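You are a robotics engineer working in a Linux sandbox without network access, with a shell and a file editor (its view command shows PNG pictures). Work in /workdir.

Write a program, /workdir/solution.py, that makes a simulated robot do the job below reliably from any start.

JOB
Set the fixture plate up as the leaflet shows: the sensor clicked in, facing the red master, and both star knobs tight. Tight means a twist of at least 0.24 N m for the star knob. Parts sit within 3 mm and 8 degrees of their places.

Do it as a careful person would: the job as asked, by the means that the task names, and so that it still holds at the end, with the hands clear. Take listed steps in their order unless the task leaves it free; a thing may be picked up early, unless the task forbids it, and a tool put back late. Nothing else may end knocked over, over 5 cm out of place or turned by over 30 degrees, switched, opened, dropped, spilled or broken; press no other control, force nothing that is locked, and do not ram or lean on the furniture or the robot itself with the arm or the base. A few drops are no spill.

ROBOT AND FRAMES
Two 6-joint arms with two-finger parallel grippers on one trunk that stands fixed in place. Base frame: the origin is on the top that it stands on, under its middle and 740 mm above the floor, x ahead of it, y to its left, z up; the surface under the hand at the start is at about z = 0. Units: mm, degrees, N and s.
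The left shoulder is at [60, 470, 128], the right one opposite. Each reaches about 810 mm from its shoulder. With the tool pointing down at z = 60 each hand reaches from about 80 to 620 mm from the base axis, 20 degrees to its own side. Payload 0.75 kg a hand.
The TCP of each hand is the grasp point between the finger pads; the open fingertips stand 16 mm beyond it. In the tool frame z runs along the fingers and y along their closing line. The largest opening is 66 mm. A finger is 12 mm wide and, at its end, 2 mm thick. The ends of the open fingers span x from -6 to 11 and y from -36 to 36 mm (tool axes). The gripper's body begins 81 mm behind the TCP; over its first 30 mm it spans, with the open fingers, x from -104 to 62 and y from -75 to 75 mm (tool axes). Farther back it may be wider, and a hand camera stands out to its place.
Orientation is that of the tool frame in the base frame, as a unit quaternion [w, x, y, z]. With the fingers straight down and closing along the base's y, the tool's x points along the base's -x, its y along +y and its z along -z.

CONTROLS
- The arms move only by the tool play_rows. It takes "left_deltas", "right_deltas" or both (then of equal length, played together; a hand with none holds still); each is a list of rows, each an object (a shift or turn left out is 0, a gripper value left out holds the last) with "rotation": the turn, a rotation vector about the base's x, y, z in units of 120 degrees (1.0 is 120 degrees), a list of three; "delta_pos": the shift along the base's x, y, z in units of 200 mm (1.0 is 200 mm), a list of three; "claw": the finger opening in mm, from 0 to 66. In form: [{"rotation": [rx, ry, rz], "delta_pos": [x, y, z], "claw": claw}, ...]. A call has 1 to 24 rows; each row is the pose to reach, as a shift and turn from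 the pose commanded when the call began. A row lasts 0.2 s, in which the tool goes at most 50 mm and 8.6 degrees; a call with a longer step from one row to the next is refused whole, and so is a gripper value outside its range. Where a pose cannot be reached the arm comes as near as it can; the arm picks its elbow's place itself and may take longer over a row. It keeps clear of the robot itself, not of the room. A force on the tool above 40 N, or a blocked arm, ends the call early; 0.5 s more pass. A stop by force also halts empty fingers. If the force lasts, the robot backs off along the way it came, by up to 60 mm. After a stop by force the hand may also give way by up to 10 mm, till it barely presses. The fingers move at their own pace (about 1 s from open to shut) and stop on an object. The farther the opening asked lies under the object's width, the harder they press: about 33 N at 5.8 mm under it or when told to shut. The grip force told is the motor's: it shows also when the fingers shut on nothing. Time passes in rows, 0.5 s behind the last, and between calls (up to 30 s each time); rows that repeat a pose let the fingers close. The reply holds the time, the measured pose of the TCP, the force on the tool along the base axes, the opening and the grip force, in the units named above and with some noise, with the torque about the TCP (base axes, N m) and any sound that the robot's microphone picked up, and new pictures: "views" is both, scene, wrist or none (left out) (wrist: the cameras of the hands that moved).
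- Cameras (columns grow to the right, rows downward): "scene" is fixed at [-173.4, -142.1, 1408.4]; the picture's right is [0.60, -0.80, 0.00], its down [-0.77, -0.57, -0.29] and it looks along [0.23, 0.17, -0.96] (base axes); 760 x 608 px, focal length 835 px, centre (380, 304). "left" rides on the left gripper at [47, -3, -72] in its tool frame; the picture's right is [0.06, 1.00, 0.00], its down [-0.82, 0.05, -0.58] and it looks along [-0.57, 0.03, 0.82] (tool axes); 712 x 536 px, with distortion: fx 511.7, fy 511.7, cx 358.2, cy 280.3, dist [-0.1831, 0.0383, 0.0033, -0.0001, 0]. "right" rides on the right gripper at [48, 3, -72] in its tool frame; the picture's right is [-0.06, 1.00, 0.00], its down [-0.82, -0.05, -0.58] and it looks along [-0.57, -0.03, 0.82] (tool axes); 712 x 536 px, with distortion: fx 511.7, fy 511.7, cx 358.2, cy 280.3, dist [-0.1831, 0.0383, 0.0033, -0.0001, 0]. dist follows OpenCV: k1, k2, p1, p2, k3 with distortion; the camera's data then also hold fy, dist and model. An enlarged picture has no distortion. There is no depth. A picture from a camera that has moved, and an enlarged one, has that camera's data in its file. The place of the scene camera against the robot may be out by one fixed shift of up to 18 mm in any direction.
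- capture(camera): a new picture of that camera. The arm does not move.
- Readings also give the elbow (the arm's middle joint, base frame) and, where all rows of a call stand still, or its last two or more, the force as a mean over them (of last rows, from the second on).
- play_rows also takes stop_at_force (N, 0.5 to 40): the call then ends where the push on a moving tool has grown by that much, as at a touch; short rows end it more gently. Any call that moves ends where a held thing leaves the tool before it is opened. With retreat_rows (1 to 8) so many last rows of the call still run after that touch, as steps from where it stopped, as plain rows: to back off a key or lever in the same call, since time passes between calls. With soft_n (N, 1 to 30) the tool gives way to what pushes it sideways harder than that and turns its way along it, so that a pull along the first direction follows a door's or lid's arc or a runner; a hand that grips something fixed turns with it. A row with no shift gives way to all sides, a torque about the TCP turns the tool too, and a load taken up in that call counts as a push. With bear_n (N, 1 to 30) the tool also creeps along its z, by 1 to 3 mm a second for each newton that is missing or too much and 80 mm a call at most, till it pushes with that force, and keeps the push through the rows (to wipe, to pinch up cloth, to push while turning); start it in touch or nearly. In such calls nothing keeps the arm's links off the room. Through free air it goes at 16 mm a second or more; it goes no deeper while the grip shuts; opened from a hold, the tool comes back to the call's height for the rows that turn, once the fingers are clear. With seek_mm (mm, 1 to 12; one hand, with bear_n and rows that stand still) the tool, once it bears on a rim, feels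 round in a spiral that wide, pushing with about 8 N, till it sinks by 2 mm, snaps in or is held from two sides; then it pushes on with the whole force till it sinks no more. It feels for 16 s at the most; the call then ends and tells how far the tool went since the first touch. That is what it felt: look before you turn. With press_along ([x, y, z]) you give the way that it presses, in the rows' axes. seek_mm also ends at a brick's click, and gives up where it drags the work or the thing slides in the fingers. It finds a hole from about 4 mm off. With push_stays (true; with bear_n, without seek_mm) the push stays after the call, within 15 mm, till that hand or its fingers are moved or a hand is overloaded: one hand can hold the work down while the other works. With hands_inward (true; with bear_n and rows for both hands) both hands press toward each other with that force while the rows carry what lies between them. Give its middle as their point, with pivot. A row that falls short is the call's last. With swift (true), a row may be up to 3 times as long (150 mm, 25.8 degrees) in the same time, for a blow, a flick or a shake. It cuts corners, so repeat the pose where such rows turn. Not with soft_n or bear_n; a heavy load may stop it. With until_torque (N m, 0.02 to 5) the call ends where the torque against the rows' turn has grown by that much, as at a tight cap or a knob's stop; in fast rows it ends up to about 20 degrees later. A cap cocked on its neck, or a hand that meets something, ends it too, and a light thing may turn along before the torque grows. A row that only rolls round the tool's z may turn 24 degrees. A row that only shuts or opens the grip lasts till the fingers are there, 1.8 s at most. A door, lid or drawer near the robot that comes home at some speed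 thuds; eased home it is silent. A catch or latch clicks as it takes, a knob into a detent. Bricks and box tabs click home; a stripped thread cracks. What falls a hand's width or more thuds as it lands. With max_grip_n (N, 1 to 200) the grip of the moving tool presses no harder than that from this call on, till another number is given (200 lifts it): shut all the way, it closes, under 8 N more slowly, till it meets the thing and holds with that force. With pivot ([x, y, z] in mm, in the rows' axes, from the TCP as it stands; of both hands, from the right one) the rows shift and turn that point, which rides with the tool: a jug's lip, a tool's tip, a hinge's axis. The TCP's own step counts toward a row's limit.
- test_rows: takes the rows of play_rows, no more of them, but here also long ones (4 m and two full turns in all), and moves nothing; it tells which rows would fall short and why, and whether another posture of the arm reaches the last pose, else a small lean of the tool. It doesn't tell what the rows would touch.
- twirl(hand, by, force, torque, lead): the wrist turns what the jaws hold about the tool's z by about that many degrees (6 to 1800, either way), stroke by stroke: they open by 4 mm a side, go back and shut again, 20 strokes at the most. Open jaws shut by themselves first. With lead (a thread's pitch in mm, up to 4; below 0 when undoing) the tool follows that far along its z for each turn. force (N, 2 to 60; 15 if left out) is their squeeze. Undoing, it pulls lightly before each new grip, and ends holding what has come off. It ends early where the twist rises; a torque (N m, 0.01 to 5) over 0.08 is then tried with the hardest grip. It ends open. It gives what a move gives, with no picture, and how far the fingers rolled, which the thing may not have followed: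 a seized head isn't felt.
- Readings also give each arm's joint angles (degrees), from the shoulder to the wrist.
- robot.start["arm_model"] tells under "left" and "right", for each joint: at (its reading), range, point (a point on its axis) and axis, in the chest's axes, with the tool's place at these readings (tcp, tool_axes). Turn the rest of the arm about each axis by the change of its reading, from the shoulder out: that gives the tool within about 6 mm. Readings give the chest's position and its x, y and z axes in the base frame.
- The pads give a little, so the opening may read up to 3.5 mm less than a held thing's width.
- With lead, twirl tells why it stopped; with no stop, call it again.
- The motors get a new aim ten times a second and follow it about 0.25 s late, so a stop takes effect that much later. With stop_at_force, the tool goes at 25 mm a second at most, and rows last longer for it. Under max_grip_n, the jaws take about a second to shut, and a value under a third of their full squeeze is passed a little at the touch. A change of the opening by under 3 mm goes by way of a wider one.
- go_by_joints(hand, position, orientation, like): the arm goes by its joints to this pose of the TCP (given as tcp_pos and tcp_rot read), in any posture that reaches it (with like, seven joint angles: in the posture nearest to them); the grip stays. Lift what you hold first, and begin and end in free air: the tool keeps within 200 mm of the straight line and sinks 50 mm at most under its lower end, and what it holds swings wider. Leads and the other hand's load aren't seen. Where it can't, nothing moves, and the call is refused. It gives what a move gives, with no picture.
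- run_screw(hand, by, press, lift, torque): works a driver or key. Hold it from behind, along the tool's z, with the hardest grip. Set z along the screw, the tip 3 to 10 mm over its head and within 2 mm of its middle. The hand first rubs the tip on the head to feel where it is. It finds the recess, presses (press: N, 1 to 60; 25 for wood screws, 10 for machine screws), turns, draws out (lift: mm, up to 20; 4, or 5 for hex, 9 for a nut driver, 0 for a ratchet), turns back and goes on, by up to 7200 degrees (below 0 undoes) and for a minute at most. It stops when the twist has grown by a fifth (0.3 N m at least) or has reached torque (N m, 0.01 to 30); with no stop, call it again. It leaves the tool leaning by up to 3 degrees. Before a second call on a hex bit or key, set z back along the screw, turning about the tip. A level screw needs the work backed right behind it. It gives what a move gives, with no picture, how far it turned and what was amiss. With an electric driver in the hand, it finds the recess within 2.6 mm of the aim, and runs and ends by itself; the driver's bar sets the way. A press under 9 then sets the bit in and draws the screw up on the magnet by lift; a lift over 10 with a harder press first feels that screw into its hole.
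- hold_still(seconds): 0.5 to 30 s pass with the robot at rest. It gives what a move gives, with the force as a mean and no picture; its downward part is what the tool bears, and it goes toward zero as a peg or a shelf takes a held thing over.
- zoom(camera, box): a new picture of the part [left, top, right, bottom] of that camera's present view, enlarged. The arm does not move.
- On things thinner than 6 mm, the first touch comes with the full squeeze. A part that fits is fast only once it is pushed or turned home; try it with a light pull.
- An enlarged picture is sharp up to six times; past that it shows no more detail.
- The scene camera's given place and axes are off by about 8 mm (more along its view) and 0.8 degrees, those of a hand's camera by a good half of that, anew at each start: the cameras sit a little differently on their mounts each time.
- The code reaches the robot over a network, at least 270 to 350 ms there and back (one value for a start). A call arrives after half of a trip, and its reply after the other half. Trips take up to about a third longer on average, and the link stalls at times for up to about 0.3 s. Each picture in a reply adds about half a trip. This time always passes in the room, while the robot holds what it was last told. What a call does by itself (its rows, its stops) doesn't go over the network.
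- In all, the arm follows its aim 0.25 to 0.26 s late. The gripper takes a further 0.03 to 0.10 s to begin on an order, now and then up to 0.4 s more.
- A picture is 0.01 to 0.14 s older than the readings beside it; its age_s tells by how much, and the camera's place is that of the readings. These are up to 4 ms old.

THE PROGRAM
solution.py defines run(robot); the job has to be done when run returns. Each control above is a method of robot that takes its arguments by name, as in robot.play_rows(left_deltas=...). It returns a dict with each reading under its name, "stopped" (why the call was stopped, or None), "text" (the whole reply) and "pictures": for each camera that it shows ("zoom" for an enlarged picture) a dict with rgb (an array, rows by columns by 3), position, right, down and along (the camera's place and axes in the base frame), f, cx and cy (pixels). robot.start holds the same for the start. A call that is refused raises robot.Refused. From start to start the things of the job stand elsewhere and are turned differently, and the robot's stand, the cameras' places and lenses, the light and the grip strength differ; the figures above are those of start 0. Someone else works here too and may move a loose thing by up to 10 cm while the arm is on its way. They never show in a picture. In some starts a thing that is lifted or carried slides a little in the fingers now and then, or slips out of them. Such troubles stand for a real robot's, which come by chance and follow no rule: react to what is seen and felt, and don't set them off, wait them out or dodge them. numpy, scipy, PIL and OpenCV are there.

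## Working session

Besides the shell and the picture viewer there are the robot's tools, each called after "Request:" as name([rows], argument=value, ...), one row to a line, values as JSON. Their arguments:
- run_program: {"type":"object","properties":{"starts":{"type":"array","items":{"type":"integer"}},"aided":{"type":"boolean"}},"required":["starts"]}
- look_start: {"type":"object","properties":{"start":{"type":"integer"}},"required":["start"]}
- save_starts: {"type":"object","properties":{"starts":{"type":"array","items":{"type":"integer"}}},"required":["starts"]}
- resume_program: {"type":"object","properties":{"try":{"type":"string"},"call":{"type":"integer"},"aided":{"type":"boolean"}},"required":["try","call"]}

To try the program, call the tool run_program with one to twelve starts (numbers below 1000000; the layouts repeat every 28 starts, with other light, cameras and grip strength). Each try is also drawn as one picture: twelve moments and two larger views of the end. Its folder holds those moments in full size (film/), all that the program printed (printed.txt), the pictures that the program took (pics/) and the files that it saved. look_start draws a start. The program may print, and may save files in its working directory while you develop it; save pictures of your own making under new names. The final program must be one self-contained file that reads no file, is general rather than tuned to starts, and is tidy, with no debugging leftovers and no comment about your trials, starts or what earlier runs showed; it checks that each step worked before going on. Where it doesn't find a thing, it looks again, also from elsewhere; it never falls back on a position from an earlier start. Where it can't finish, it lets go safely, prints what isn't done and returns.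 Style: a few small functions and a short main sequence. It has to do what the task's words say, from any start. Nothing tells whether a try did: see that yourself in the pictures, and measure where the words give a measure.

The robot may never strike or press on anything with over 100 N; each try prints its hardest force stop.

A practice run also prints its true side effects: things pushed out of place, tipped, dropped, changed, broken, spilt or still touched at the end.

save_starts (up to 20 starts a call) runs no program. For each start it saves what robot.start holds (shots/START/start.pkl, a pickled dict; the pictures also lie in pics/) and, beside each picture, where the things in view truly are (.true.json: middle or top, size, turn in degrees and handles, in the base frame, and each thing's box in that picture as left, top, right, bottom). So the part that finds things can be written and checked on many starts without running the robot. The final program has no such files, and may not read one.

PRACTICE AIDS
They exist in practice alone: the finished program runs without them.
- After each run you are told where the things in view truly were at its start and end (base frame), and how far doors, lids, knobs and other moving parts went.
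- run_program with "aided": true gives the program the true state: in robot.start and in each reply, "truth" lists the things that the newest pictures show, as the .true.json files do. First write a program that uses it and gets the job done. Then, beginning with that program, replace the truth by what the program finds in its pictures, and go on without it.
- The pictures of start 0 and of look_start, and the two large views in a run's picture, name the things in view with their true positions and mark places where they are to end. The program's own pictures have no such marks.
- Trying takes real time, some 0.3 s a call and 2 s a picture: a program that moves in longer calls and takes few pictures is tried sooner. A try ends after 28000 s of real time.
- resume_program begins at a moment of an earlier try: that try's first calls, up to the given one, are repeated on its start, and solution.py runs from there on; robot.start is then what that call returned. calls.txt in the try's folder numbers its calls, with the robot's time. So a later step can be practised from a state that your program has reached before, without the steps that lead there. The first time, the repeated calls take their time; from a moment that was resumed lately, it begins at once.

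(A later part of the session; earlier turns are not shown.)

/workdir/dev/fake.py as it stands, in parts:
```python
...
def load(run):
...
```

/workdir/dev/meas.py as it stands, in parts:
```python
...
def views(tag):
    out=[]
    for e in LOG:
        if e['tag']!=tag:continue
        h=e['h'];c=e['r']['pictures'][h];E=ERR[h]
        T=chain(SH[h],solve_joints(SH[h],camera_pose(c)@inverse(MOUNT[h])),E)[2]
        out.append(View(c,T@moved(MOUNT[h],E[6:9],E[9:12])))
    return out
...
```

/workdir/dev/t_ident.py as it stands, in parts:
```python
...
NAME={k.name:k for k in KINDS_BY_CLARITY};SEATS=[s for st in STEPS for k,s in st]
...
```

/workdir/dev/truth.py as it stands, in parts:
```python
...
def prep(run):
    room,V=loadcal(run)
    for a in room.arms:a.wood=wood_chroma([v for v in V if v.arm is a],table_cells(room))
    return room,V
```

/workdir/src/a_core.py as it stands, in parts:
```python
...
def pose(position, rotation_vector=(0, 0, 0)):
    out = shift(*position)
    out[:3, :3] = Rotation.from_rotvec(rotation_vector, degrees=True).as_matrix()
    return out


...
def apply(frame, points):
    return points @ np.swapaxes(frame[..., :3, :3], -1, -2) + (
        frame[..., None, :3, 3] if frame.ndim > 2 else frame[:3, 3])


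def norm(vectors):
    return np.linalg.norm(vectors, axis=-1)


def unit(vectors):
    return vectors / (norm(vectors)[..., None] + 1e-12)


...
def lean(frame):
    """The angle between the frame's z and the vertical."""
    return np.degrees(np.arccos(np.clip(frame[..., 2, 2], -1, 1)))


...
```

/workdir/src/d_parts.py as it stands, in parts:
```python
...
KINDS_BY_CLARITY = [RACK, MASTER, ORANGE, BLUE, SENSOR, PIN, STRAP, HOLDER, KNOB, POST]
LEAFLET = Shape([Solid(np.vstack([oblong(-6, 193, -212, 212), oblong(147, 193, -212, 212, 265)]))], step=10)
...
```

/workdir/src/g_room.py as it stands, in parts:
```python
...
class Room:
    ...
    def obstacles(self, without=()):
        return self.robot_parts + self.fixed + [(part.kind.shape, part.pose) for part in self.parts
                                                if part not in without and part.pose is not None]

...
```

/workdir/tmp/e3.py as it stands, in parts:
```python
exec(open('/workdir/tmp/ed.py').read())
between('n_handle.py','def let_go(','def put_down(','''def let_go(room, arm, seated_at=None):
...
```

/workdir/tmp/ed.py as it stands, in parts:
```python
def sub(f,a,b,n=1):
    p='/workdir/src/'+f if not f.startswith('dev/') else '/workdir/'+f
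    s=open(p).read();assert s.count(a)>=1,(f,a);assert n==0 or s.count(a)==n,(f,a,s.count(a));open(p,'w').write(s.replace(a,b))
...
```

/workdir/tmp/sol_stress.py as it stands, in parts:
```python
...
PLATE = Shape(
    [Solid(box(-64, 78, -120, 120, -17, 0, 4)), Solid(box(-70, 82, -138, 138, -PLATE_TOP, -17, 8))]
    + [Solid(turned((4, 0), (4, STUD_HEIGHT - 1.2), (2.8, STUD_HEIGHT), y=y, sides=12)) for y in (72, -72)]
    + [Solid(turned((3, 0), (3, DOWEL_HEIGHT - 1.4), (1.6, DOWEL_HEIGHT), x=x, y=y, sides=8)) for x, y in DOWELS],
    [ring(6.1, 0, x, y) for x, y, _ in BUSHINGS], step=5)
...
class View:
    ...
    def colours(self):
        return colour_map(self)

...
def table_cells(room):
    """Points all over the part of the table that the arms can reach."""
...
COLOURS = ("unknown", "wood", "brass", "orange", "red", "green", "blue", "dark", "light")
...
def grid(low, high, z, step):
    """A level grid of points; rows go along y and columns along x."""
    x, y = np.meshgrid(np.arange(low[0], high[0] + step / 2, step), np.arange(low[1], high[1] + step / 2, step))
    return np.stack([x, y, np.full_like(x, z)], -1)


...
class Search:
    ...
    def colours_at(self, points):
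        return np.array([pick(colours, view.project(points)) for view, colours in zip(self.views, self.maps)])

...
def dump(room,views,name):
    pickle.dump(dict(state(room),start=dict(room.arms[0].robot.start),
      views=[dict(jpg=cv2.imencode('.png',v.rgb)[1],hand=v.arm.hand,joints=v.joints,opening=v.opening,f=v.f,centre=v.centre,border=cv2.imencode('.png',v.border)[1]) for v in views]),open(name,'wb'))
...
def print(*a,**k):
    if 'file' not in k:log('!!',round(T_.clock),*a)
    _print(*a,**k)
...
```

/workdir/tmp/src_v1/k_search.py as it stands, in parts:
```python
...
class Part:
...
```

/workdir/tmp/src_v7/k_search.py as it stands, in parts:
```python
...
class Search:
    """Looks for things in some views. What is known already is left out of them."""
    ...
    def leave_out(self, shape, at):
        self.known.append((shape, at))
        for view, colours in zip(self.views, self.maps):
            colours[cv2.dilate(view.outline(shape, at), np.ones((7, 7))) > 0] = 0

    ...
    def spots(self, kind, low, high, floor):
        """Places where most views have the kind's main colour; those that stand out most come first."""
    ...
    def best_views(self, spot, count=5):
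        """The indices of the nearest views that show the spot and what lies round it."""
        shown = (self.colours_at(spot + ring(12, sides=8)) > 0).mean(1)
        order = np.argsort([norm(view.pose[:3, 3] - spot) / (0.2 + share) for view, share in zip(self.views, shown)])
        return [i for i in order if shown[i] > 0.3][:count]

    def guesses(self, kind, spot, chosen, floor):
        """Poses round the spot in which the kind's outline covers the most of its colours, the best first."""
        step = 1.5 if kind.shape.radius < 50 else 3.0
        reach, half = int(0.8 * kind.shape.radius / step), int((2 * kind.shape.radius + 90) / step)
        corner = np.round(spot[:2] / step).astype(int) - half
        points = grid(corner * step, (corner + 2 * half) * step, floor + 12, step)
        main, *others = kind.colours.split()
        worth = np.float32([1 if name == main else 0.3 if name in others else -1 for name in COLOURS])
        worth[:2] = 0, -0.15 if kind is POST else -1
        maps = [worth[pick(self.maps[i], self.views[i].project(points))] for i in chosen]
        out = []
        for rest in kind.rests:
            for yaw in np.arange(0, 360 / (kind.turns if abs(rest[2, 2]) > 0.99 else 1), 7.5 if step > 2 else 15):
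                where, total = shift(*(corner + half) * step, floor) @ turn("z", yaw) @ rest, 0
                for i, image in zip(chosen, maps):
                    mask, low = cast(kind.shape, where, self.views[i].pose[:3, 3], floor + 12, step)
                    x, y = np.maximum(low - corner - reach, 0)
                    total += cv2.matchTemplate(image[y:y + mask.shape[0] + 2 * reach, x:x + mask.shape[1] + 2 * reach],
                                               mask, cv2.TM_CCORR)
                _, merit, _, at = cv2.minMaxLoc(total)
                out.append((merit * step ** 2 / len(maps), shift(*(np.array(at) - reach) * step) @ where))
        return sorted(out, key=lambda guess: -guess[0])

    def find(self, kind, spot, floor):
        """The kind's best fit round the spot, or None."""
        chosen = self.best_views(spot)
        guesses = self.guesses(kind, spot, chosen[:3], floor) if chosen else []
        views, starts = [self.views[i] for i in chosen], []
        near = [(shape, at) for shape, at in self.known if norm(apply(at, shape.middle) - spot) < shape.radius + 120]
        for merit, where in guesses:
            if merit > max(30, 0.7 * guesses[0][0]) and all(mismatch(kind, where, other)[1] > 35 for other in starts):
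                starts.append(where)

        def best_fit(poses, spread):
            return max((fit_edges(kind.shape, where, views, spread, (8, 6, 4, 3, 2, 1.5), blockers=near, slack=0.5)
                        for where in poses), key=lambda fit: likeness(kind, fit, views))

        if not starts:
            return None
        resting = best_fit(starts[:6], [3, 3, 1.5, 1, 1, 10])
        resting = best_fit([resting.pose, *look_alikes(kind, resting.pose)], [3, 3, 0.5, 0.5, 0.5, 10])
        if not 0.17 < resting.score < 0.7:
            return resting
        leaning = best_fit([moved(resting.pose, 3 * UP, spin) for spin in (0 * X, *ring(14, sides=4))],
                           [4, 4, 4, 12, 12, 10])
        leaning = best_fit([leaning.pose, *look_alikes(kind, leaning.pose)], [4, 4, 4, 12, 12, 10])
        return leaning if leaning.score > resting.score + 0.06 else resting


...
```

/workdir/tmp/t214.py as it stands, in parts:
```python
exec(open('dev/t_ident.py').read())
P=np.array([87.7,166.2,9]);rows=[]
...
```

```bash
cd /workdir; export OMP_NUM_THREADS=1 OPENBLAS_NUM_THREADS=1; python3 - <<'E'
exec(open('/workdir/tmp/ed.py').read())
sub('k_search.py','''        return [i for i in order if shown[i] > 0.3][:count]
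''','''        return [i for i in order if shown[i] > 0.3 and unit(self.views[i].pose[:3, 3] - spot)[2] > 0.4][:count]
''')
sub('k_search.py','''                    x, y = np.maximum(low - corner - reach, 0)
                    total += cv2.matchTemplate(image[y:y + mask.shape[0] + 2 * reach, x:x + mask.shape[1] + 2 * reach],
                                               mask, cv2.TM_CCORR)
''','''                    size = np.array(mask.shape[::-1])
                    window = cv2.getRectSubPix(image, size + 2 * reach, low - corner + (size - 1) / 2)
                    total += cv2.matchTemplate(window, mask, cv2.TM_CCORR)
''')
sub('k_search.py','''    def find(self, kind, spot, floor):''','''    def explains(self, kind, where):
        """How much of what stands out from the background round this pose the part's outline accounts for."""
        own, counts = [COLOURS.index(name) for name in kind.colours.split()], np.array([0, 30])
        for i in self.best_views(apply(where, kind.shape.middle)):
            outline = self.views[i].outline(kind.shape, where)
            inside, about = (self.maps[i][cv2.dilate(outline, np.ones((size, size))) > 0] for size in (5, 25))
            counts += np.isin(inside, own).sum(), (about > 1).sum()
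        return counts[0] / counts[1]

    def find(self, kind, spot, floor):''')
E
cat > tmp/tpost.py <<'E'
exec(open('dev/t_ident.py').read())
for run in sys.argv[1:]:
    run=run.split('/')[-1];R=[]
    try:
        room,V=prep(run);S=pickle.load(open(f'runs/{run}/s01.pkl','rb'))
    except Exception as e: print(run,'skip');continue
    room.parts=[Part(NAME[n],T) for n,T,i in S['parts']]
    room.fixed=[(PLATE,room.plate)]+([] if S['leaf'] is None else [(LEAFLET,S['leaf'])])
    cells=table_cells(room);out=''
    for kind in KINDS_BY_CLARITY[2:]:
        own=[p for p in room.parts if p.kind is kind and p.pose is not None]
        later=[p for p in room.parts if p.pose is not None and KINDS_BY_CLARITY.index(p.kind)>=KINDS_BY_CLARITY.index(kind)]
        s=Search(V,room.obstacles(later))
        for sp in itertools.islice(s.spots(kind,cells.min(0)[:2]-15,cells.max(0)[:2]+15,0),9):
            f=s.find(kind,sp,0)
            if not f:continue
            m=apply(f.pose,kind.shape.middle)
            d=min([norm(m-p.middle) for p in own]+[999]);e=s.explains(kind,f.pose)
            other=min([(norm(m-p.middle),p.kind.name) for p in later])
            R.append((run,kind.name,d,f.score,e,f.samples,m,lean(f.pose),other))
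            if d<6 and f.score>.45:s.leave_out(kind.shape,f.pose)
    pickle.dump(R,open(f'tmp/ex/{run}.pkl','wb'));print(run,flush=True)
E
mkdir -p tmp/ex; nohup sh -c 'ls -d runs/02[578]_start* | xargs -n 1 -P 2 python3 tmp/tpost.py' > tmp/ex.log 2>&1 &
sleep 500; cat tmp/ex.log
```

```text
025_start117
025_start118
025_start120
025_start125
025_start126
025_start129
025_start130
025_start131
025_start142
025_start140
025_start144
025_start147
027_start141
027_start143
```

```bash
cd /workdir; export OMP_NUM_THREADS=1 OPENBLAS_NUM_THREADS=1; cat > tmp/ttrunk2.py <<'E'
exec(open('dev/t_ident.py').read())
for run in ('028_start157','028_start184','027_start143','028_start168'):
    room,V=prep(run);s=Search(V,[])
    c=np.array(json.loads('[0,0,0]'),float)
    for z in (0,20,35,45,55,65,80):
        pts=grid((-75,-75),(75,75),z,1.5);seen=s.colours_at(pts)
        solid=((seen==1).sum(0)==0)&((seen>0).sum(0)>0)
        n,l=cv2.connectedComponents(solid.astype('u1'));solid=l==l[50,50]
        out=[]
        for a in range(-120,121,30):
            r=np.arange(20,74,1.);p=(np.c_[r*np.cos(np.radians(a)),r*np.sin(np.radians(a))]+75)/1.5
            v=solid[p[:,1].round().astype(int),p[:,0].round().astype(int)];out.append(int(r[np.argmin(v)]) if not v.all() else 99)
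        print(run,z,out)
E
python3 tmp/ttrunk2.py; cat tmp/ex.log | wc -l
```

```text
028_start157 0 [99, 99, 99, 99, 99, 26, 20, 20, 20]
028_start157 20 [35, 33, 26, 20, 20, 34, 29, 49, 48]
028_start157 35 [44, 34, 45, 41, 42, 53, 55, 46, 48]
028_start157 45 [47, 49, 39, 53, 28, 26, 53, 51, 48]
028_start157 55 [38, 42, 52, 50, 51, 31, 48, 48, 48]
028_start157 65 [43, 30, 45, 45, 49, 43, 43, 46, 48]
028_start157 80 [38, 31, 32, 34, 34, 38, 35, 36, 48]
028_start184 0 [26, 21, 20, 35, 52, 50, 48, 46, 45]
028_start184 20 [43, 24, 39, 39, 54, 52, 53, 48, 47]
028_start184 35 [50, 25, 50, 55, 54, 52, 57, 48, 47]
028_start184 45 [50, 28, 41, 56, 52, 52, 52, 48, 47]
028_start184 55 [39, 30, 53, 57, 52, 48, 46, 46, 47]
028_start184 65 [43, 31, 57, 59, 51, 44, 47, 49, 47]
028_start184 80 [43, 51, 33, 35, 48, 39, 43, 42, 47]
027_start143 0 [20, 20, 20, 20, 20, 50, 50, 49, 47]
027_start143 20 [38, 37, 31, 23, 25, 53, 53, 51, 50]
027_start143 35 [44, 43, 46, 45, 43, 38, 52, 51, 53]
027_start143 45 [47, 48, 50, 43, 54, 55, 53, 49, 48]
027_start143 55 [48, 46, 46, 48, 30, 50, 52, 45, 41]
027_start143 65 [48, 45, 43, 43, 33, 45, 50, 40, 38]
027_start143 80 [48, 42, 36, 33, 33, 41, 41, 31, 32]
028_start168 0 [22, 20, 20, 20, 28, 53, 52, 46, 41]
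028_start168 20 [34, 37, 32, 31, 55, 46, 59, 48, 46]
028_start168 35 [45, 31, 50, 50, 60, 59, 59, 49, 47]
028_start168 45 [44, 48, 38, 48, 36, 52, 59, 63, 47]
028_start168 55 [45, 37, 50, 56, 37, 52, 59, 66, 48]
028_start168 65 [45, 33, 36, 53, 54, 50, 71, 69, 48]
028_start168 80 [39, 33, 34, 38, 43, 41, 72, 72, 47]
16
```

```bash
cd /workdir; grep -h "meet the robot" runs/02[3-8]_start*/log.txt | grep -v "^  short" | sed -E 's/out of reach, approached as far as the arm can//; s/play_rows \{\}//; s/the arm would meet the robot.s body/BODY/g' | cut -c1-250 | head -40; grep -h "^  short" runs/02[3-8]_start*/log.txt | grep "meet the robot" | cut -c1-110
```

```text
  1389  F [0.4 -1.2 1.1] w 66.00 q6 22.51 None left hand : row 1 (row 1: BODY; short by 3.0 mm and 0.0 degrees)
  1390  F [-0.1 -0.3 1.2] w 66.00 q6 22.50 None left hand : row 1 (row 1: BODY; short by 5.0 mm and 0.0 degrees)
  1391  F [-1.3 -0.7 1.9] w 66.00 q6 22.47 None left hand : row 1 (row 1: BODY; short by 5.0 mm and 0.0 degrees)
  1392  F [-0.6 0.1 0.7] w 66.00 q6 22.46 None left hand : row 1 (row 1: BODY; short by 4.0 mm and 0.0 degrees)
  1394  F [-0.7 0.2 1.7] w 66.00 q6 22.48 None left hand : row 1 (row 1: BODY; short by 4.0 mm and 0.0 degrees)
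  1127  F [0.4 -2.8 -2.6] w 16.40 q6 19.97 None left hand : row 3 (row 3: BODY; short by 5.0 mm and 2.0 degrees)
  1129  F [0.1 -3.3 -2.1] w 16.40 q6 20.04 None left hand : row 1 (row 1: BODY; short by 43.0 mm and 2.0 degrees)
  814  F [-1.1 -0.9 2.4] w 65.90 q6 23.36 None left hand : row 1 (row 1: BODY; short by 4.0 mm and 0.0 degrees)
  815  F [-0.1 0.4 1.4] w 65.90 q6 23.49 None left hand : row 1 (row 1: BODY; short by 3.0 mm and 0.0 degrees)
  816  F [-0.6 -0.8 1.8] w 65.90 q6 23.48 None left hand : row 1 (row 1: BODY; short by 4.0 mm and 0.0 degrees)
  818  F [0.3 -0.8 2.6] w 65.90 q6 23.40 None left hand : row 1 (row 1: BODY; short by 3.0 mm and 0.0 degrees)
  170  F [-0.7 1.0 2.7] w 65.80 q6 -97.47 None right hand : row 18 (row 18: BODY; short by 21.0 mm and 2.0 degrees)
  173  F [1.1 -2.2 1.6] w 65.80 q6 -127.99 None right hand : row 9 (row 9: BODY; short by 16.0 mm and 6.0 degrees)
  203  F [0.5 -0.5 1.0] w 66.00 q6 -158.90 None right hand : row 13 (row 13: BODY; short by 24.0 mm and 6.0 degrees)
  204  F [-2.6 5.3 2.1] w 66.00 q6 -163.94 None right hand : row 2 (row 2: BODY; short by 15.0 mm and 5.0 degrees)
  206  F [-3.5 4.9 1.5] w 66.00 q6 -163.96 None right hand : row 1 (row 1: BODY; short by 0.0 mm and 7.0 degrees)
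  489  F [-0.1 -0.5 2.9] w 37.20 q6 -25.09 None left hand : row 2 (row 2: BODY; short by 9.0 mm and 0.0 degrees)
  490  F [0.6 0.6 2.4] w 37.20 q6 -25.22 None left hand : row 1 (row 1: BODY; short by 7.0 mm and 0.0 degrees)
  491  F [0.8 0.0 2.6] w 37.20 q6 -25.17 None left hand : row 1 (row 1: BODY; short by 8.0 mm and 0.0 degrees)
  492  F [-0.6 -0.4 2.2] w 37.20 q6 -25.15 None left hand : row 1 (row 1: BODY; short by 9.0 mm and 0.0 degrees)
  493  F [0.4 0.9 2.6] w 37.20 q6 -25.15 None left hand : row 1 (row 1: BODY; short by 10.0 mm and 0.0 degrees)
  494  F [0.4 -0.3 1.9] w 37.20 q6 -25.16 None left hand : row 1 (row 1: BODY; short by 10.0 mm and 0.0 degrees)
  496  F [1.4 0.2 2.2] w 37.20 q6 -25.14 None left hand : row 1 (row 1: BODY; short by 10.0 mm and 0.0 degrees)
  496  F [0.5 0.8 1.1] w 37.20 q6 -25.16 None left hand : row 1 (row 1: BODY; short by 10.0 mm and 0.0 degrees)
  502  F [0.2 1.1 1.0] w 36.80 q6 -25.71 None left hand : row 1 (row 1: BODY; short by 12.0 mm and 0.0 degrees)
  503  F [0.1 1.4 0.7] w 36.80 q6 -25.71 None left hand : row 1 (row 1: BODY; short by 14.0 mm and 0.0 degrees)
  504  F [-0.4 1.5 0.1] w 36.80 q6 -25.72 None left hand : row 1 (row 1: BODY; short by 10.0 mm and 0.0 degrees)
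  505  F [-0.1 0.3 0.8] w 36.80 q6 -25.53 None left hand : row 1 (row 1: BODY; short by 6.0 mm and 0.0 degrees)
  238  F [1.2 2.4 -1.5] w 66.00 q6 83.26 None left hand : row 4 (row 4: BODY; short by 14.0 mm and 4.0 degrees)
  239  F [0.7 2.2 -1.1] w 66.00 q6 84.52 None left hand : row 2 (row 2: BODY; short by 36.0 mm and 5.0 degrees)
  242  F [-3.2 -3.2 2.9] w 66.00 q6 68.24 None left hand : row 6 (row 6: BODY; short by 11.0 mm and 6.0 degrees)
  330  F [-0.1 1.5 -0.4] w 65.80 q6 125.07 stopped in row 11 (left hand): the arm was blocked; the commanded pose is now the measured one left hand : row 10 (row 10: BODY; short by 19.0 mm and 1.0 degrees) | stops so far: 1 | stopped in row 11 (left 
  1498  F [0.4 -0.2 2.1] w 44.90 q6 -99.61 None left hand : row 2 (row 2: BODY; short by 6.0 mm and 0.0 degrees) | stops so far: 1
  1309  [-335.6 -185.6 228.5] [-21.9 -46.2 157.0] F [3.4 -3.2 -2.6] w 65.60 q6 -134.49 None right hand : row 9 (row 9: BODY; short by 21.0 mm and 5.0 degrees)
  1310  [-335.7 -185.5 228.6] [-21.6 -46.2 157.1] F [2.8 -5.0 -3.1] w 65.60 q6 -134.53 None right hand : row 1 (row 1: BODY; short by 33.0 mm and 8.0 degrees)
  1313  [-372.7 -188.3 248.4] [41.7 32.2 -167.2] F [-3.0 4.6 4.3] w 65.60 q6 -159.47 None right hand : row 8 (row 8: BODY; short by 7.0 mm and 1.0 degrees)
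  1512  [-372.4 -138.6 217.3] [-30.8 -23.2 18.6] F [-5.4 -6.8 2.2] w 65.60 q6 129.19 None left hand : row 1 (row 1: BODY; short by 24.0 mm and 3.0 degrees)
  1514  [-371.7 -137.7 217.0] [-30.6 -23.3 18.2] F [-5.3 -6.4 2.1] w 65.60 q6 129.56 None left hand : row 1 (row 1: BODY; short by 13.0 mm and 7.0 degrees)
  short [-120.8 347.6 -111.6] [34.4 17.8 -103.4] [-65.9 -13.9 142.3 12.0 79.8 20.0] left hand out of reach, ap
  short [-95.0 357.1 -100.1] [16.3 21.2 -127.9] [-65.8 -13.9 142.3 12.0 79.9 20.0] left hand out of reach, app
  short [-10.8 -33.4 58.1] [5.9 2.5 -0.9] [126.7 21.9 50.7 -46.0 113.9 -97.5] right hand out of reach, approac
  short [1.2 -14.0 -4.6] [-24.7 -18.1 11.9] [125.7 33.6 51.5 -56.3 119.4 -128.0] right hand out of reach, appr
  short [-2.8 -70.9 3.4] [-22.5 -12.3 0.8] [121.8 28.3 52.1 -30.5 112.9 -158.9] right hand out of reach, appro
  short [6.3 -79.7 42.3] [-20.1 -9.3 5.3] [121.0 22.8 52.2 -29.2 112.4 -163.9] right hand out of reach, approa
  short [-5.6 14.0 -16.3] [87.9 16.4 -143.4] [120.9 22.8 52.2 -29.0 112.4 -164.0] right hand out of reach, app
  short [-1.2 -14.8 169.1] [-22.3 3.0 -29.1] [-124.0 8.6 52.0 36.2 94.6 83.3] left hand out of reach, approach
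  short [7.3 -10.9 145.1] [-15.4 0.3 -27.4] [-123.5 10.2 53.3 37.1 98.9 84.5] left hand out of reach, approach
  short [-8.1 -3.6 88.4] [-12.5 -0.3 -14.4] [-125.8 14.0 58.6 37.9 102.7 68.2] left hand out of reach, approac
  short [22.6 -42.1 55.0] [1.6 5.2 -5.5] [121.7 9.1 76.8 -34.1 80.2 -134.5] right hand out of reach, approache
  short [22.5 -42.0 55.1] [1.6 5.4 -5.5] [121.7 9.1 76.8 -34.0 80.1 -134.5] right hand out of reach, approache
  short [-15.2 -45.1 75.2] [-13.4 -10.6 7.1] [126.9 21.9 54.0 -37.1 100.8 -159.5] right hand out of reach, app
  short [-82.3 -61.9 -39.4] [1.8 -0.4 12.9] [-128.1 20.8 62.6 42.8 90.9 129.2] left hand out of reach, approac
  short [-81.6 -61.1 -39.7] [2.1 -0.7 12.6] [-128.1 20.6 63.0 42.7 90.8 129.6] left hand out of reach, approac
```

```bash
cd /workdir; grep -H "finds no way\|was stopped" runs/02[3-8]_start*/log.txt | cut -c1-140; grep -B3 -A3 "blocked" runs/023_start89/log.txt | cut -c1-400; cat src/b_kin.py
```

```text
runs/023_start85/log.txt:!! 436 Step 1: the left arm was stopped: stopped in row 6 (left hand): the force on the tool passed its limit at 40
runs/023_start85/log.txt:!! 449 Step 1: the left arm was stopped: stopped in row 3 (left hand): the force on the tool passed its limit at 47
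runs/023_start85/log.txt:!! 462 Step 1: the left arm was stopped: stopped in row 3 (left hand): the force on the tool passed its limit at 40
runs/023_start85/log.txt:!! 476 Step 1: the left arm was stopped: stopped in row 3 (left hand): the force on the tool passed its limit at 40
runs/023_start85/log.txt:!! 596 Step 1: the left arm was stopped: stopped in row 6 (left hand): the force on the tool passed its limit at 40
runs/023_start85/log.txt:!! 852 Step 2: the left arm finds no way to [ 250. -135.   87.].
runs/023_start85/log.txt:!! 967 Step 3: the left arm finds no way to [359. -90.  86.].
runs/023_start85/log.txt:!! 1018 Step 3: the left arm finds no way to [359. -91.  85.].
runs/023_start85/log.txt:!! 1067 Step 3: the left arm finds no way to [359. -89.  86.].
runs/023_start85/log.txt:!! 1112 Step 3: the left arm finds no way to [359. -89.  87.].
runs/023_start85/log.txt:!! 1159 Step 3: the left arm finds no way to [359. -90.  87.].
runs/023_start85/log.txt:!! 1212 Step 3: the left arm finds no way to [359. -90.  87.].
runs/023_start85/log.txt:!! 1258 Step 3: the left arm finds no way to [359. -90.  88.].
runs/023_start85/log.txt:!! 1306 Step 3: the left arm finds no way to [359. -90.  86.].
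runs/023_start85/log.txt:!! 1360 Step 3: the left arm finds no way to [359. -90.  86.].
runs/023_start86/log.txt:!! 501 Step 2: the left arm finds no way to [ 53. 113.  48.].
runs/023_start86/log.txt:!! 501 Step 2: the left arm finds no way to [ 53. 113.  48.].
runs/023_start86/log.txt:!! 501 Step 2: the left arm finds no way to [ 53. 113.  48.].
runs/023_start86/log.txt:!! 501 Step 2: the left arm finds no way to [ 53. 113.  48.].
runs/023_start86/log.txt:!! 501 Step 2: the left arm finds no way to [ 53. 113.  48.].
runs/023_start86/log.txt:!! 501 Step 2: the left arm finds no way to [ 53. 113.  48.].
runs/023_start86/log.txt:!! 501 Step 2: the left arm finds no way to [ 53. 113.  48.].
runs/023_start86/log.txt:!! 501 Step 2: the left arm finds no way to [ 53. 113.  48.].
runs/023_start86/log.txt:!! 501 Step 2: the left arm finds no way to [ 53. 113.  48.].
runs/023_start86/log.txt:!! 501 Step 2: the left arm finds no way to [ 53. 113.  48.].
runs/023_start86/log.txt:!! 501 Step 2: the left arm finds no way to [ 53. 113.  48.].
runs/023_start86/log.txt:!! 501 Step 2: the left arm finds no way to [ 53. 113.  48.].
runs/023_start86/log.txt:!! 501 Step 2: the left arm finds no way to [ 53. 113.  48.].
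runs/023_start86/log.txt:!! 501 Step 2: the left arm finds no way to [ 53. 113.  48.].
runs/023_start86/log.txt:!! 501 Step 2: the left arm finds no way to [ 53. 113.  48.].
runs/023_start86/log.txt:!! 501 Step 2: the left arm finds no way to [ 53. 113.  48.].
runs/023_start86/log.txt:!! 501 Clearing the hands: the left arm finds no way to [ 53. 113.  48.].
runs/023_start89/log.txt:!! 1561 Step 8: the right arm was stopped: stopped in row 6 (right hand): the held thing left the tool; the command
runs/024_start116/log.txt:!! 173 Looking round: the right arm finds no way to [-79. -22. 272.].
runs/024_start116/log.txt:!! 174 Looking round: the right arm finds no way to [ 358. -417.  288.].
runs/025_start131/log.txt:!! 504 Step 2: the left arm finds no way to [197. -97.  87.].
runs/027_start143/log.txt:!! 206 Looking round: the right arm finds no way to [-108.   31.  248.].
runs/027_start151/log.txt:!! 488 Step 1: the left arm finds no way to [ 80. -60.  55.].
runs/027_start159/log.txt:!! 392 Step 1: the right arm finds no way to [89. 44. 86.].
runs/027_start159/log.txt:!! 888 Step 2: the left arm finds no way to [196. -97.  88.].
runs/028_start148/log.txt:!! 242 Looking round: the left arm finds no way to [-85.  70. 237.].
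runs/028_start168/log.txt:!! 330 Looking round: the left arm was stopped: stopped in row 11 (left hand): the arm was blocked; the commanded 
runs/028_start187/log.txt:!! 777 Step 2: the left arm finds no way to [196. -97.  87.].
runs/028_start214/log.txt:!! 1313 Looking round: the right arm finds no way to [-107.   12.  224.].
  1486 play_rows {'max_grip_n': 200} [-0.4 0.0 4.3] [1.9 1.2 61.5] F [3.1 2.5 -0.7] w 44.40 q6 150.97 None 
  1554 twirl {'by': 540, 'lead': 1.25, 'torque': 0.35} [1.4 -1.2 -13.0] [1.3 -0.6 39.3] F [-0.7 -0.6 1.0] w 66.30 q6 173.80 None fingers rolled: 320.0 | strokes: 4
  1555 play_rows {'max_grip_n': 200} [1.4 -1.3 -13.1] [1.3 -0.6 39.2] F [0.5 1.3 1.7] w 44.20 q6 173.89 None 
  1558 play_rows {} [-0.4 -0.7 -14.7] [3.8 1.3 133.3] F [-3.4 -2.8 3.3] w 48.70 q6 78.48 stopped in row 8 (right hand): the arm was blocked (hand on something outside); the commanded pose is now the measured one stops so far: 1 | stopped in row 8 (right hand): the arm was blocked (hand on something outside); the commanded pose is now the measured one
  1559 play_rows {'max_grip_n': 200} [-0.4 -1.7 -15.1] [4.0 1.4 131.0] F [-0.3 0.3 4.1] w 47.20 q6 80.61 None stops so far: 1
  1561 play_rows {} [0.8 0.2 20.9] [4.1 1.6 134.9] F [1.4 0.9 2.8] w 42.80 q6 76.93 stopped in row 6 (right hand): the held thing left the tool; the commanded pose is now the measured one stops so far: 1 | stopped in row 6 (right hand): the held thing left the tool; the commanded pose is now the measured one
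!! 1561 Step 8: the right arm was stopped: stopped in row 6 (right hand): the held thing left the tool; the commanded pose is now the measured one.


# ---------------------------------------------------------------- kinematics

UPPER_ARM, FOREARM, WRIST_TO_TCP = np.array([59.55, 300.0]), 300.0, 199.8
JOINT_LOW = np.array([-170, -95, 32, -160, 15, -168])
JOINT_HIGH = np.array([170, 65, 165, 160, 120, 168])
JOINT_SIGNS = np.array([-1, 1, 1, -1, 1, -1])  # of the robot's own readings
EASY_ELBOW = 52  # with a straighter elbow, the arm's lag can take its aim out of reach
# Spread of an arm's errors: joint zeros, camera shift, camera turn, foot shift, links, skew of axes, foot tilt.
ERROR_SPREAD = np.r_[1.5, 1, 1, 3, 3, 3, [4] * 3, [0.45] * 3, [2] * 3, [0.7] * 2, [0.1] * 4, [0.3] * 2]
NO_ERRORS = np.zeros(len(ERROR_SPREAD))


def chain(shoulder, joints, errors=NO_ERRORS):
    """The frames of the elbow, the wrist and the tool at these joint angles."""
    q = np.moveaxis(joints + errors[:6], -1, 0)
    foot, links, skew, tilt = np.split(errors[12:], [3, 5, 9])
    elbow = (shift(*(shoulder + foot)) @ turn("x", tilt[0]) @ turn("y", tilt[1]) @ turn("z", q[0])
             @ turn("x", skew[0]) @ turn("y", q[1]) @ shift(UPPER_ARM[0], 0, UPPER_ARM[1] + links[0]))
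    wrist = elbow @ turn("x", skew[1]) @ turn("y", q[2]) @ shift(z=FOREARM + links[1])
    tool = (wrist @ turn("z", q[3]) @ turn("x", skew[2]) @ turn("y", q[4]) @ turn("x", skew[3])
            @ turn("z", q[5]) @ shift(z=WRIST_TO_TCP))
    return elbow, wrist, tool


def solve_joints(shoulder, tool):
    """The joint angles, elbow up, of an arm without errors. Too far a pose gives a straight arm."""
    wrist = tool[..., :3, 3] - WRIST_TO_TCP * tool[..., :3, 2] - shoulder
    out, upper = norm(wrist[..., :2]), norm(UPPER_ARM)
    crank = np.arctan2(*UPPER_ARM)
    bend = np.arccos(np.clip((norm(wrist) ** 2 - upper ** 2 - FOREARM ** 2) / (2 * upper * FOREARM), -1, 1))
    rise = np.arctan2(out, wrist[..., 2]) - np.arctan2(FOREARM * np.sin(bend), upper + FOREARM * np.cos(bend))
    q1, q2, q3 = np.degrees([np.arctan2(wrist[..., 1], wrist[..., 0]), rise - crank, bend + crank])
    rest = turn("y", -q2 - q3) @ turn("z", -q1) @ tool
    q4, q5, q6 = np.degrees([np.arctan2(rest[..., 1, 2], rest[..., 0, 2]),
                             np.arccos(np.clip(rest[..., 2, 2], -1, 1)),
                             np.arctan2(rest[..., 2, 1], -rest[..., 2, 0])])
    return np.stack([q1, q2, q3, q4, q5, q6], -1)


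def joint_room(joints):
    """How many degrees the nearest joint is from its limit."""
    return np.minimum(joints - JOINT_LOW, JOINT_HIGH - joints).min(-1)


def read_pose(reply, hand):
    w, x, y, z = reply[hand + "_tcp_rot"]
    return pose(reply[hand + "_tcp_pos"], Rotation.from_quat([x, y, z, w]).as_rotvec(degrees=True))


def camera_pose(picture):
    axes = Rotation.from_matrix(np.array([picture["right"], picture["down"], picture["along"]]).T)
    return pose(picture["position"], axes.as_rotvec(degrees=True))
```

```bash
cd /workdir; python3 - <<'E'
import json,glob
fs=sorted(glob.glob('runs/028_start168/pics/*left.json'))
for f in fs:
    n=int(f.split('/')[-1].split('_')[0])
    d=json.load(open(f))
    if 50<=n<=64 or 112<=n<=124: print(f.split('/')[-1],[round(x) for x in d.get('position',[])],[round(x,2) for x in d.get('along',[])])
E
sleep 420; wc -l tmp/ex.log
```

```text
113_left.json [255, 576, 366] [-0.39, -0.08, -0.92]
115_left.json [12, 372, 394] [0.24, -0.09, -0.97]
118_left.json [393, 415, 382] [0.08, -0.21, -0.98]
120_left.json [439, 716, 352] [-0.08, -0.32, -0.94]
122_left.json [514, 561, 366] [-0.17, -0.05, -0.98]
31 tmp/ex.log
```

```bash
cd /workdir; export OMP_NUM_THREADS=1 OPENBLAS_NUM_THREADS=1; cat > tmp/tq.py <<'E'
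exec(open('dev/t_ident.py').read())
import glob
D=pickle.load(open('runs/028_start168/views2.pkl','rb'))
for d in D['views'][44:]:print(d['hand'],np.round(d['joints']))
Q=[]
for f in glob.glob('runs/02[578]_start*/views.pkl'):
    Q+=[d['joints'] for d in pickle.load(open(f,'rb'))['views']]
Q=np.array(Q);print(len(Q))
for lo in range(-180,180,30):
    m=(Q[:,5]>=lo)&(Q[:,5]<lo+30);print(lo,m.sum(),np.sort(Q[m,4])[-5:].round())
E
python3 tmp/tq.py
```

```text
left [  75.  -56.  119.  -26.  103. -108.]
left [  47.  -41.  113.   -8.   94. -139.]
left [  -4.  -50.  121.  -40.   99. -137.]
left [ 21.  -9.  96. -33. 104. -56.]
left [-75. -19. 102.  12.  95.  80.]
left [-40.  11.  77.  42.  93.  82.]
left [-39.  11.  72.  31.  90.  94.]
left [-28. -19.  97.  17.  82. 153.]
left [-76. -57. 117.  13. 100. 156.]
left [-122.    9.   71.   37.   94.  126.]
right [18. 15. 67. 18. 96. 67.]
right [ -1.  15.  59.  29. 109. 102.]
right [  7. -13. 104.  36.  65. 105.]
right [  2. -20. 104.  11.  78. 154.]
right [-65. -39. 122.  27. 106.  85.]
right [-135.  -17.  119.   22.  113.   61.]
right [-146.  -50.  128.   16.  106.   92.]
right [ 33. -18. 107.  38. 116.  79.]
right [ 79.   1.  91. -12. 112. -50.]
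right [140. -42. 120. -34.  94. -99.]
1638
-180 174 [ 94.  94.  99. 103. 112.]
-150 185 [104. 104. 106. 108. 109.]
-120 160 [113. 113. 114. 116. 116.]
-90 163 [116. 116. 117. 117. 117.]
-60 90 [115. 116. 116. 116. 117.]
-30 37 [115. 115. 116. 116. 116.]
0 35 [112. 113. 113. 115. 117.]
30 87 [115. 115. 115. 115. 115.]
60 176 [116. 116. 116. 117. 118.]
90 173 [115. 115. 115. 116. 116.]
120 185 [105. 107. 107. 108. 108.]
150 173 [ 92.  93.  97.  97. 106.]
```

```bash
cd /workdir; sleep 120; wc -l tmp/ex.log; grep -i -A5 "Traceback" tmp/ex.log; cat > tmp/an.py <<'E'
import pickle,glob,numpy as np
R=[r for f in glob.glob('tmp/ex/*.pkl') for r in pickle.load(open(f,'rb'))]
for k in sorted({r[1] for r in R}):
    T=[r for r in R if r[1]==k and r[2]<6];F=[r for r in R if r[1]==k and r[2]>=6 and np.hypot(*r[6][:2])>55]
    print(k,len(T),len(F))
    print('  true e low',np.sort([r[4] for r in T])[:10].round(2),'med',np.median([r[4] for r in T]).round(2))
    print('  true lowest s',[(round(float(r[3]),2),round(float(r[4]),2)) for r in sorted(T,key=lambda r:r[3])[:6]])
    for r in sorted(F,key=lambda r:-(r[3]+.3*r[4]))[:6]:print('   false',r[0],'s %.2f e %.2f n %d'%(r[3],r[4],r[5]),r[6].round(),round(r[7]),round(r[8][0]),r[8][1])
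E
python3 tmp/an.py
```

```text
35 tmp/ex.log
blue corner locator 105 1
  true e low [0.69 0.7  0.71 0.73 0.77 0.79 0.81 0.81 0.81 0.81] med 0.85
  true lowest s [(0.62, 0.81), (0.72, 0.83), (0.74, 0.87), (0.74, 0.83), (0.75, 0.81), (0.76, 0.91)]
   false 028_start146 s 0.19 e 0.19 n 647 [261. 132.  11.] 0 28 heel post
clamp strap 70 155
  true e low [0.99 0.99 0.99 1.   1.   1.   1.   1.   1.   1.  ] med 1.0
  true lowest s [(0.68, 1.0), (0.71, 0.99), (0.74, 1.0), (0.74, 1.0), (0.74, 0.99), (0.75, 1.0)]
   false 027_start151 s 0.56 e 0.80 n 196 [ -14. -638.   23.] 94 438 star knob
   false 027_start141 s 0.43 e 0.97 n 887 [255. 360.  13.] 19 14 sensor holder
   false 025_start142 s 0.43 e 0.93 n 1171 [447. 262.   9.] 6 14 sensor holder
   false 025_start142 s 0.43 e 0.93 n 1171 [447. 262.   9.] 6 14 sensor holder
   false 025_start118 s 0.41 e 0.95 n 1140 [361. 403.   7.] 1 11 sensor holder
   false 025_start117 s 0.41 e 0.95 n 493 [120. 350.   8.] 2 10 sensor holder
heel post 68 76
  true e low [0.74 0.97 0.97 0.97 0.98 0.98 0.98 0.98 0.98 0.98] med 0.99
  true lowest s [(0.49, 0.99), (0.55, 0.99), (0.57, 0.97), (0.61, 0.99), (0.62, 1.0), (0.63, 0.97)]
   false 027_start141 s 0.40 e 0.80 n 396 [221. 285.   8.] 90 104 heel post
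   false 028_start168 s 0.37 e 0.92 n 511 [160. 335.  25.] 10 284 heel post
   false 027_start141 s 0.38 e 0.84 n 311 [221. 284.  11.] 90 103 heel post
   false 025_start142 s 0.55 e 0.23 n 70 [-52. -22.   8.] 96 504 heel post
   false 028_start168 s 0.31 e 0.98 n 529 [166. 336.  27.] 2 284 heel post
   false 027_start150 s 0.30 e 0.95 n 437 [233. 385.   8.] 90 258 heel post
orange corner locator 35 0
  true e low [0.89 0.94 0.96 0.96 0.97 0.97 0.97 0.97 0.98 0.98] med 0.99
  true lowest s [(0.63, 0.96), (0.72, 0.99), (0.73, 0.99), (0.73, 0.98), (0.74, 0.96), (0.74, 0.99)]
rest pin 101 0
  true e low [0.78 0.79 0.79 0.8  0.81 0.81 0.83 0.87 0.88 0.88] med 0.99
  true lowest s [(0.48, 0.87), (0.52, 0.93), (0.59, 0.88), (0.59, 0.94), (0.62, 0.98), (0.63, 1.0)]
sensor 36 0
  true e low [0.76 0.76 0.77 0.8  0.8  0.81 0.82 0.82 0.83 0.83] med 0.84
  true lowest s [(0.31, 0.76), (0.49, 0.8), (0.51, 0.77), (0.61, 0.93), (0.62, 0.86), (0.66, 0.84)]
sensor holder 35 106
  true e low [0.97 0.98 0.99 0.99 0.99 0.99 0.99 0.99 1.   1.  ] med 1.0
  true lowest s [(0.59, 0.97), (0.61, 0.98), (0.7, 1.0), (0.71, 1.0), (0.73, 1.0), (0.73, 1.0)]
   false 025_start118 s 0.33 e 0.96 n 372 [  -0. -388.   12.] 89 492 heel post
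   false 027_start141 s 0.39 e 0.63 n 626 [507. 634.  14.] 22 331 heel post
   false 027_start141 s 0.39 e 0.63 n 627 [507. 634.  14.] 22 331 heel post
   false 027_start141 s 0.39 e 0.63 n 626 [507. 634.  16.] 22 330 heel post
   false 028_start153 s 0.37 e 0.58 n 707 [546. 615.  19.] 133 422 sensor holder
   false 025_start118 s 0.26 e 0.94 n 380 [   2. -386.   12.] 89 489 heel post
star knob 69 152
  true e low [0.98 0.98 0.98 0.99 0.99 0.99 0.99 0.99 0.99 0.99] med 0.99
  true lowest s [(0.64, 1.0), (0.64, 0.99), (0.65, 0.99), (0.66, 0.99), (0.67, 0.99), (0.67, 1.0)]
   false 027_start151 s 0.41 e 0.66 n 97 [ -49. -633.   21.] 81 438 star knob
   false 025_start117 s 0.27 e 0.81 n 564 [ 175. -344.   13.] 90 13 star knob
   false 027_start155 s 0.32 e 0.66 n 208 [ 554. -661.   15.] 90 457 star knob
   false 027_start159 s 0.32 e 0.61 n 313 [268. 595.  12.] 91 442 heel post
   false 025_start126 s 0.50 e 0.00 n 69 [ 256. -128.   18.] 86 156 star knob
   false 028_start153 s 0.37 e 0.42 n 263 [612. 625.  11.] 8 792 heel post
```

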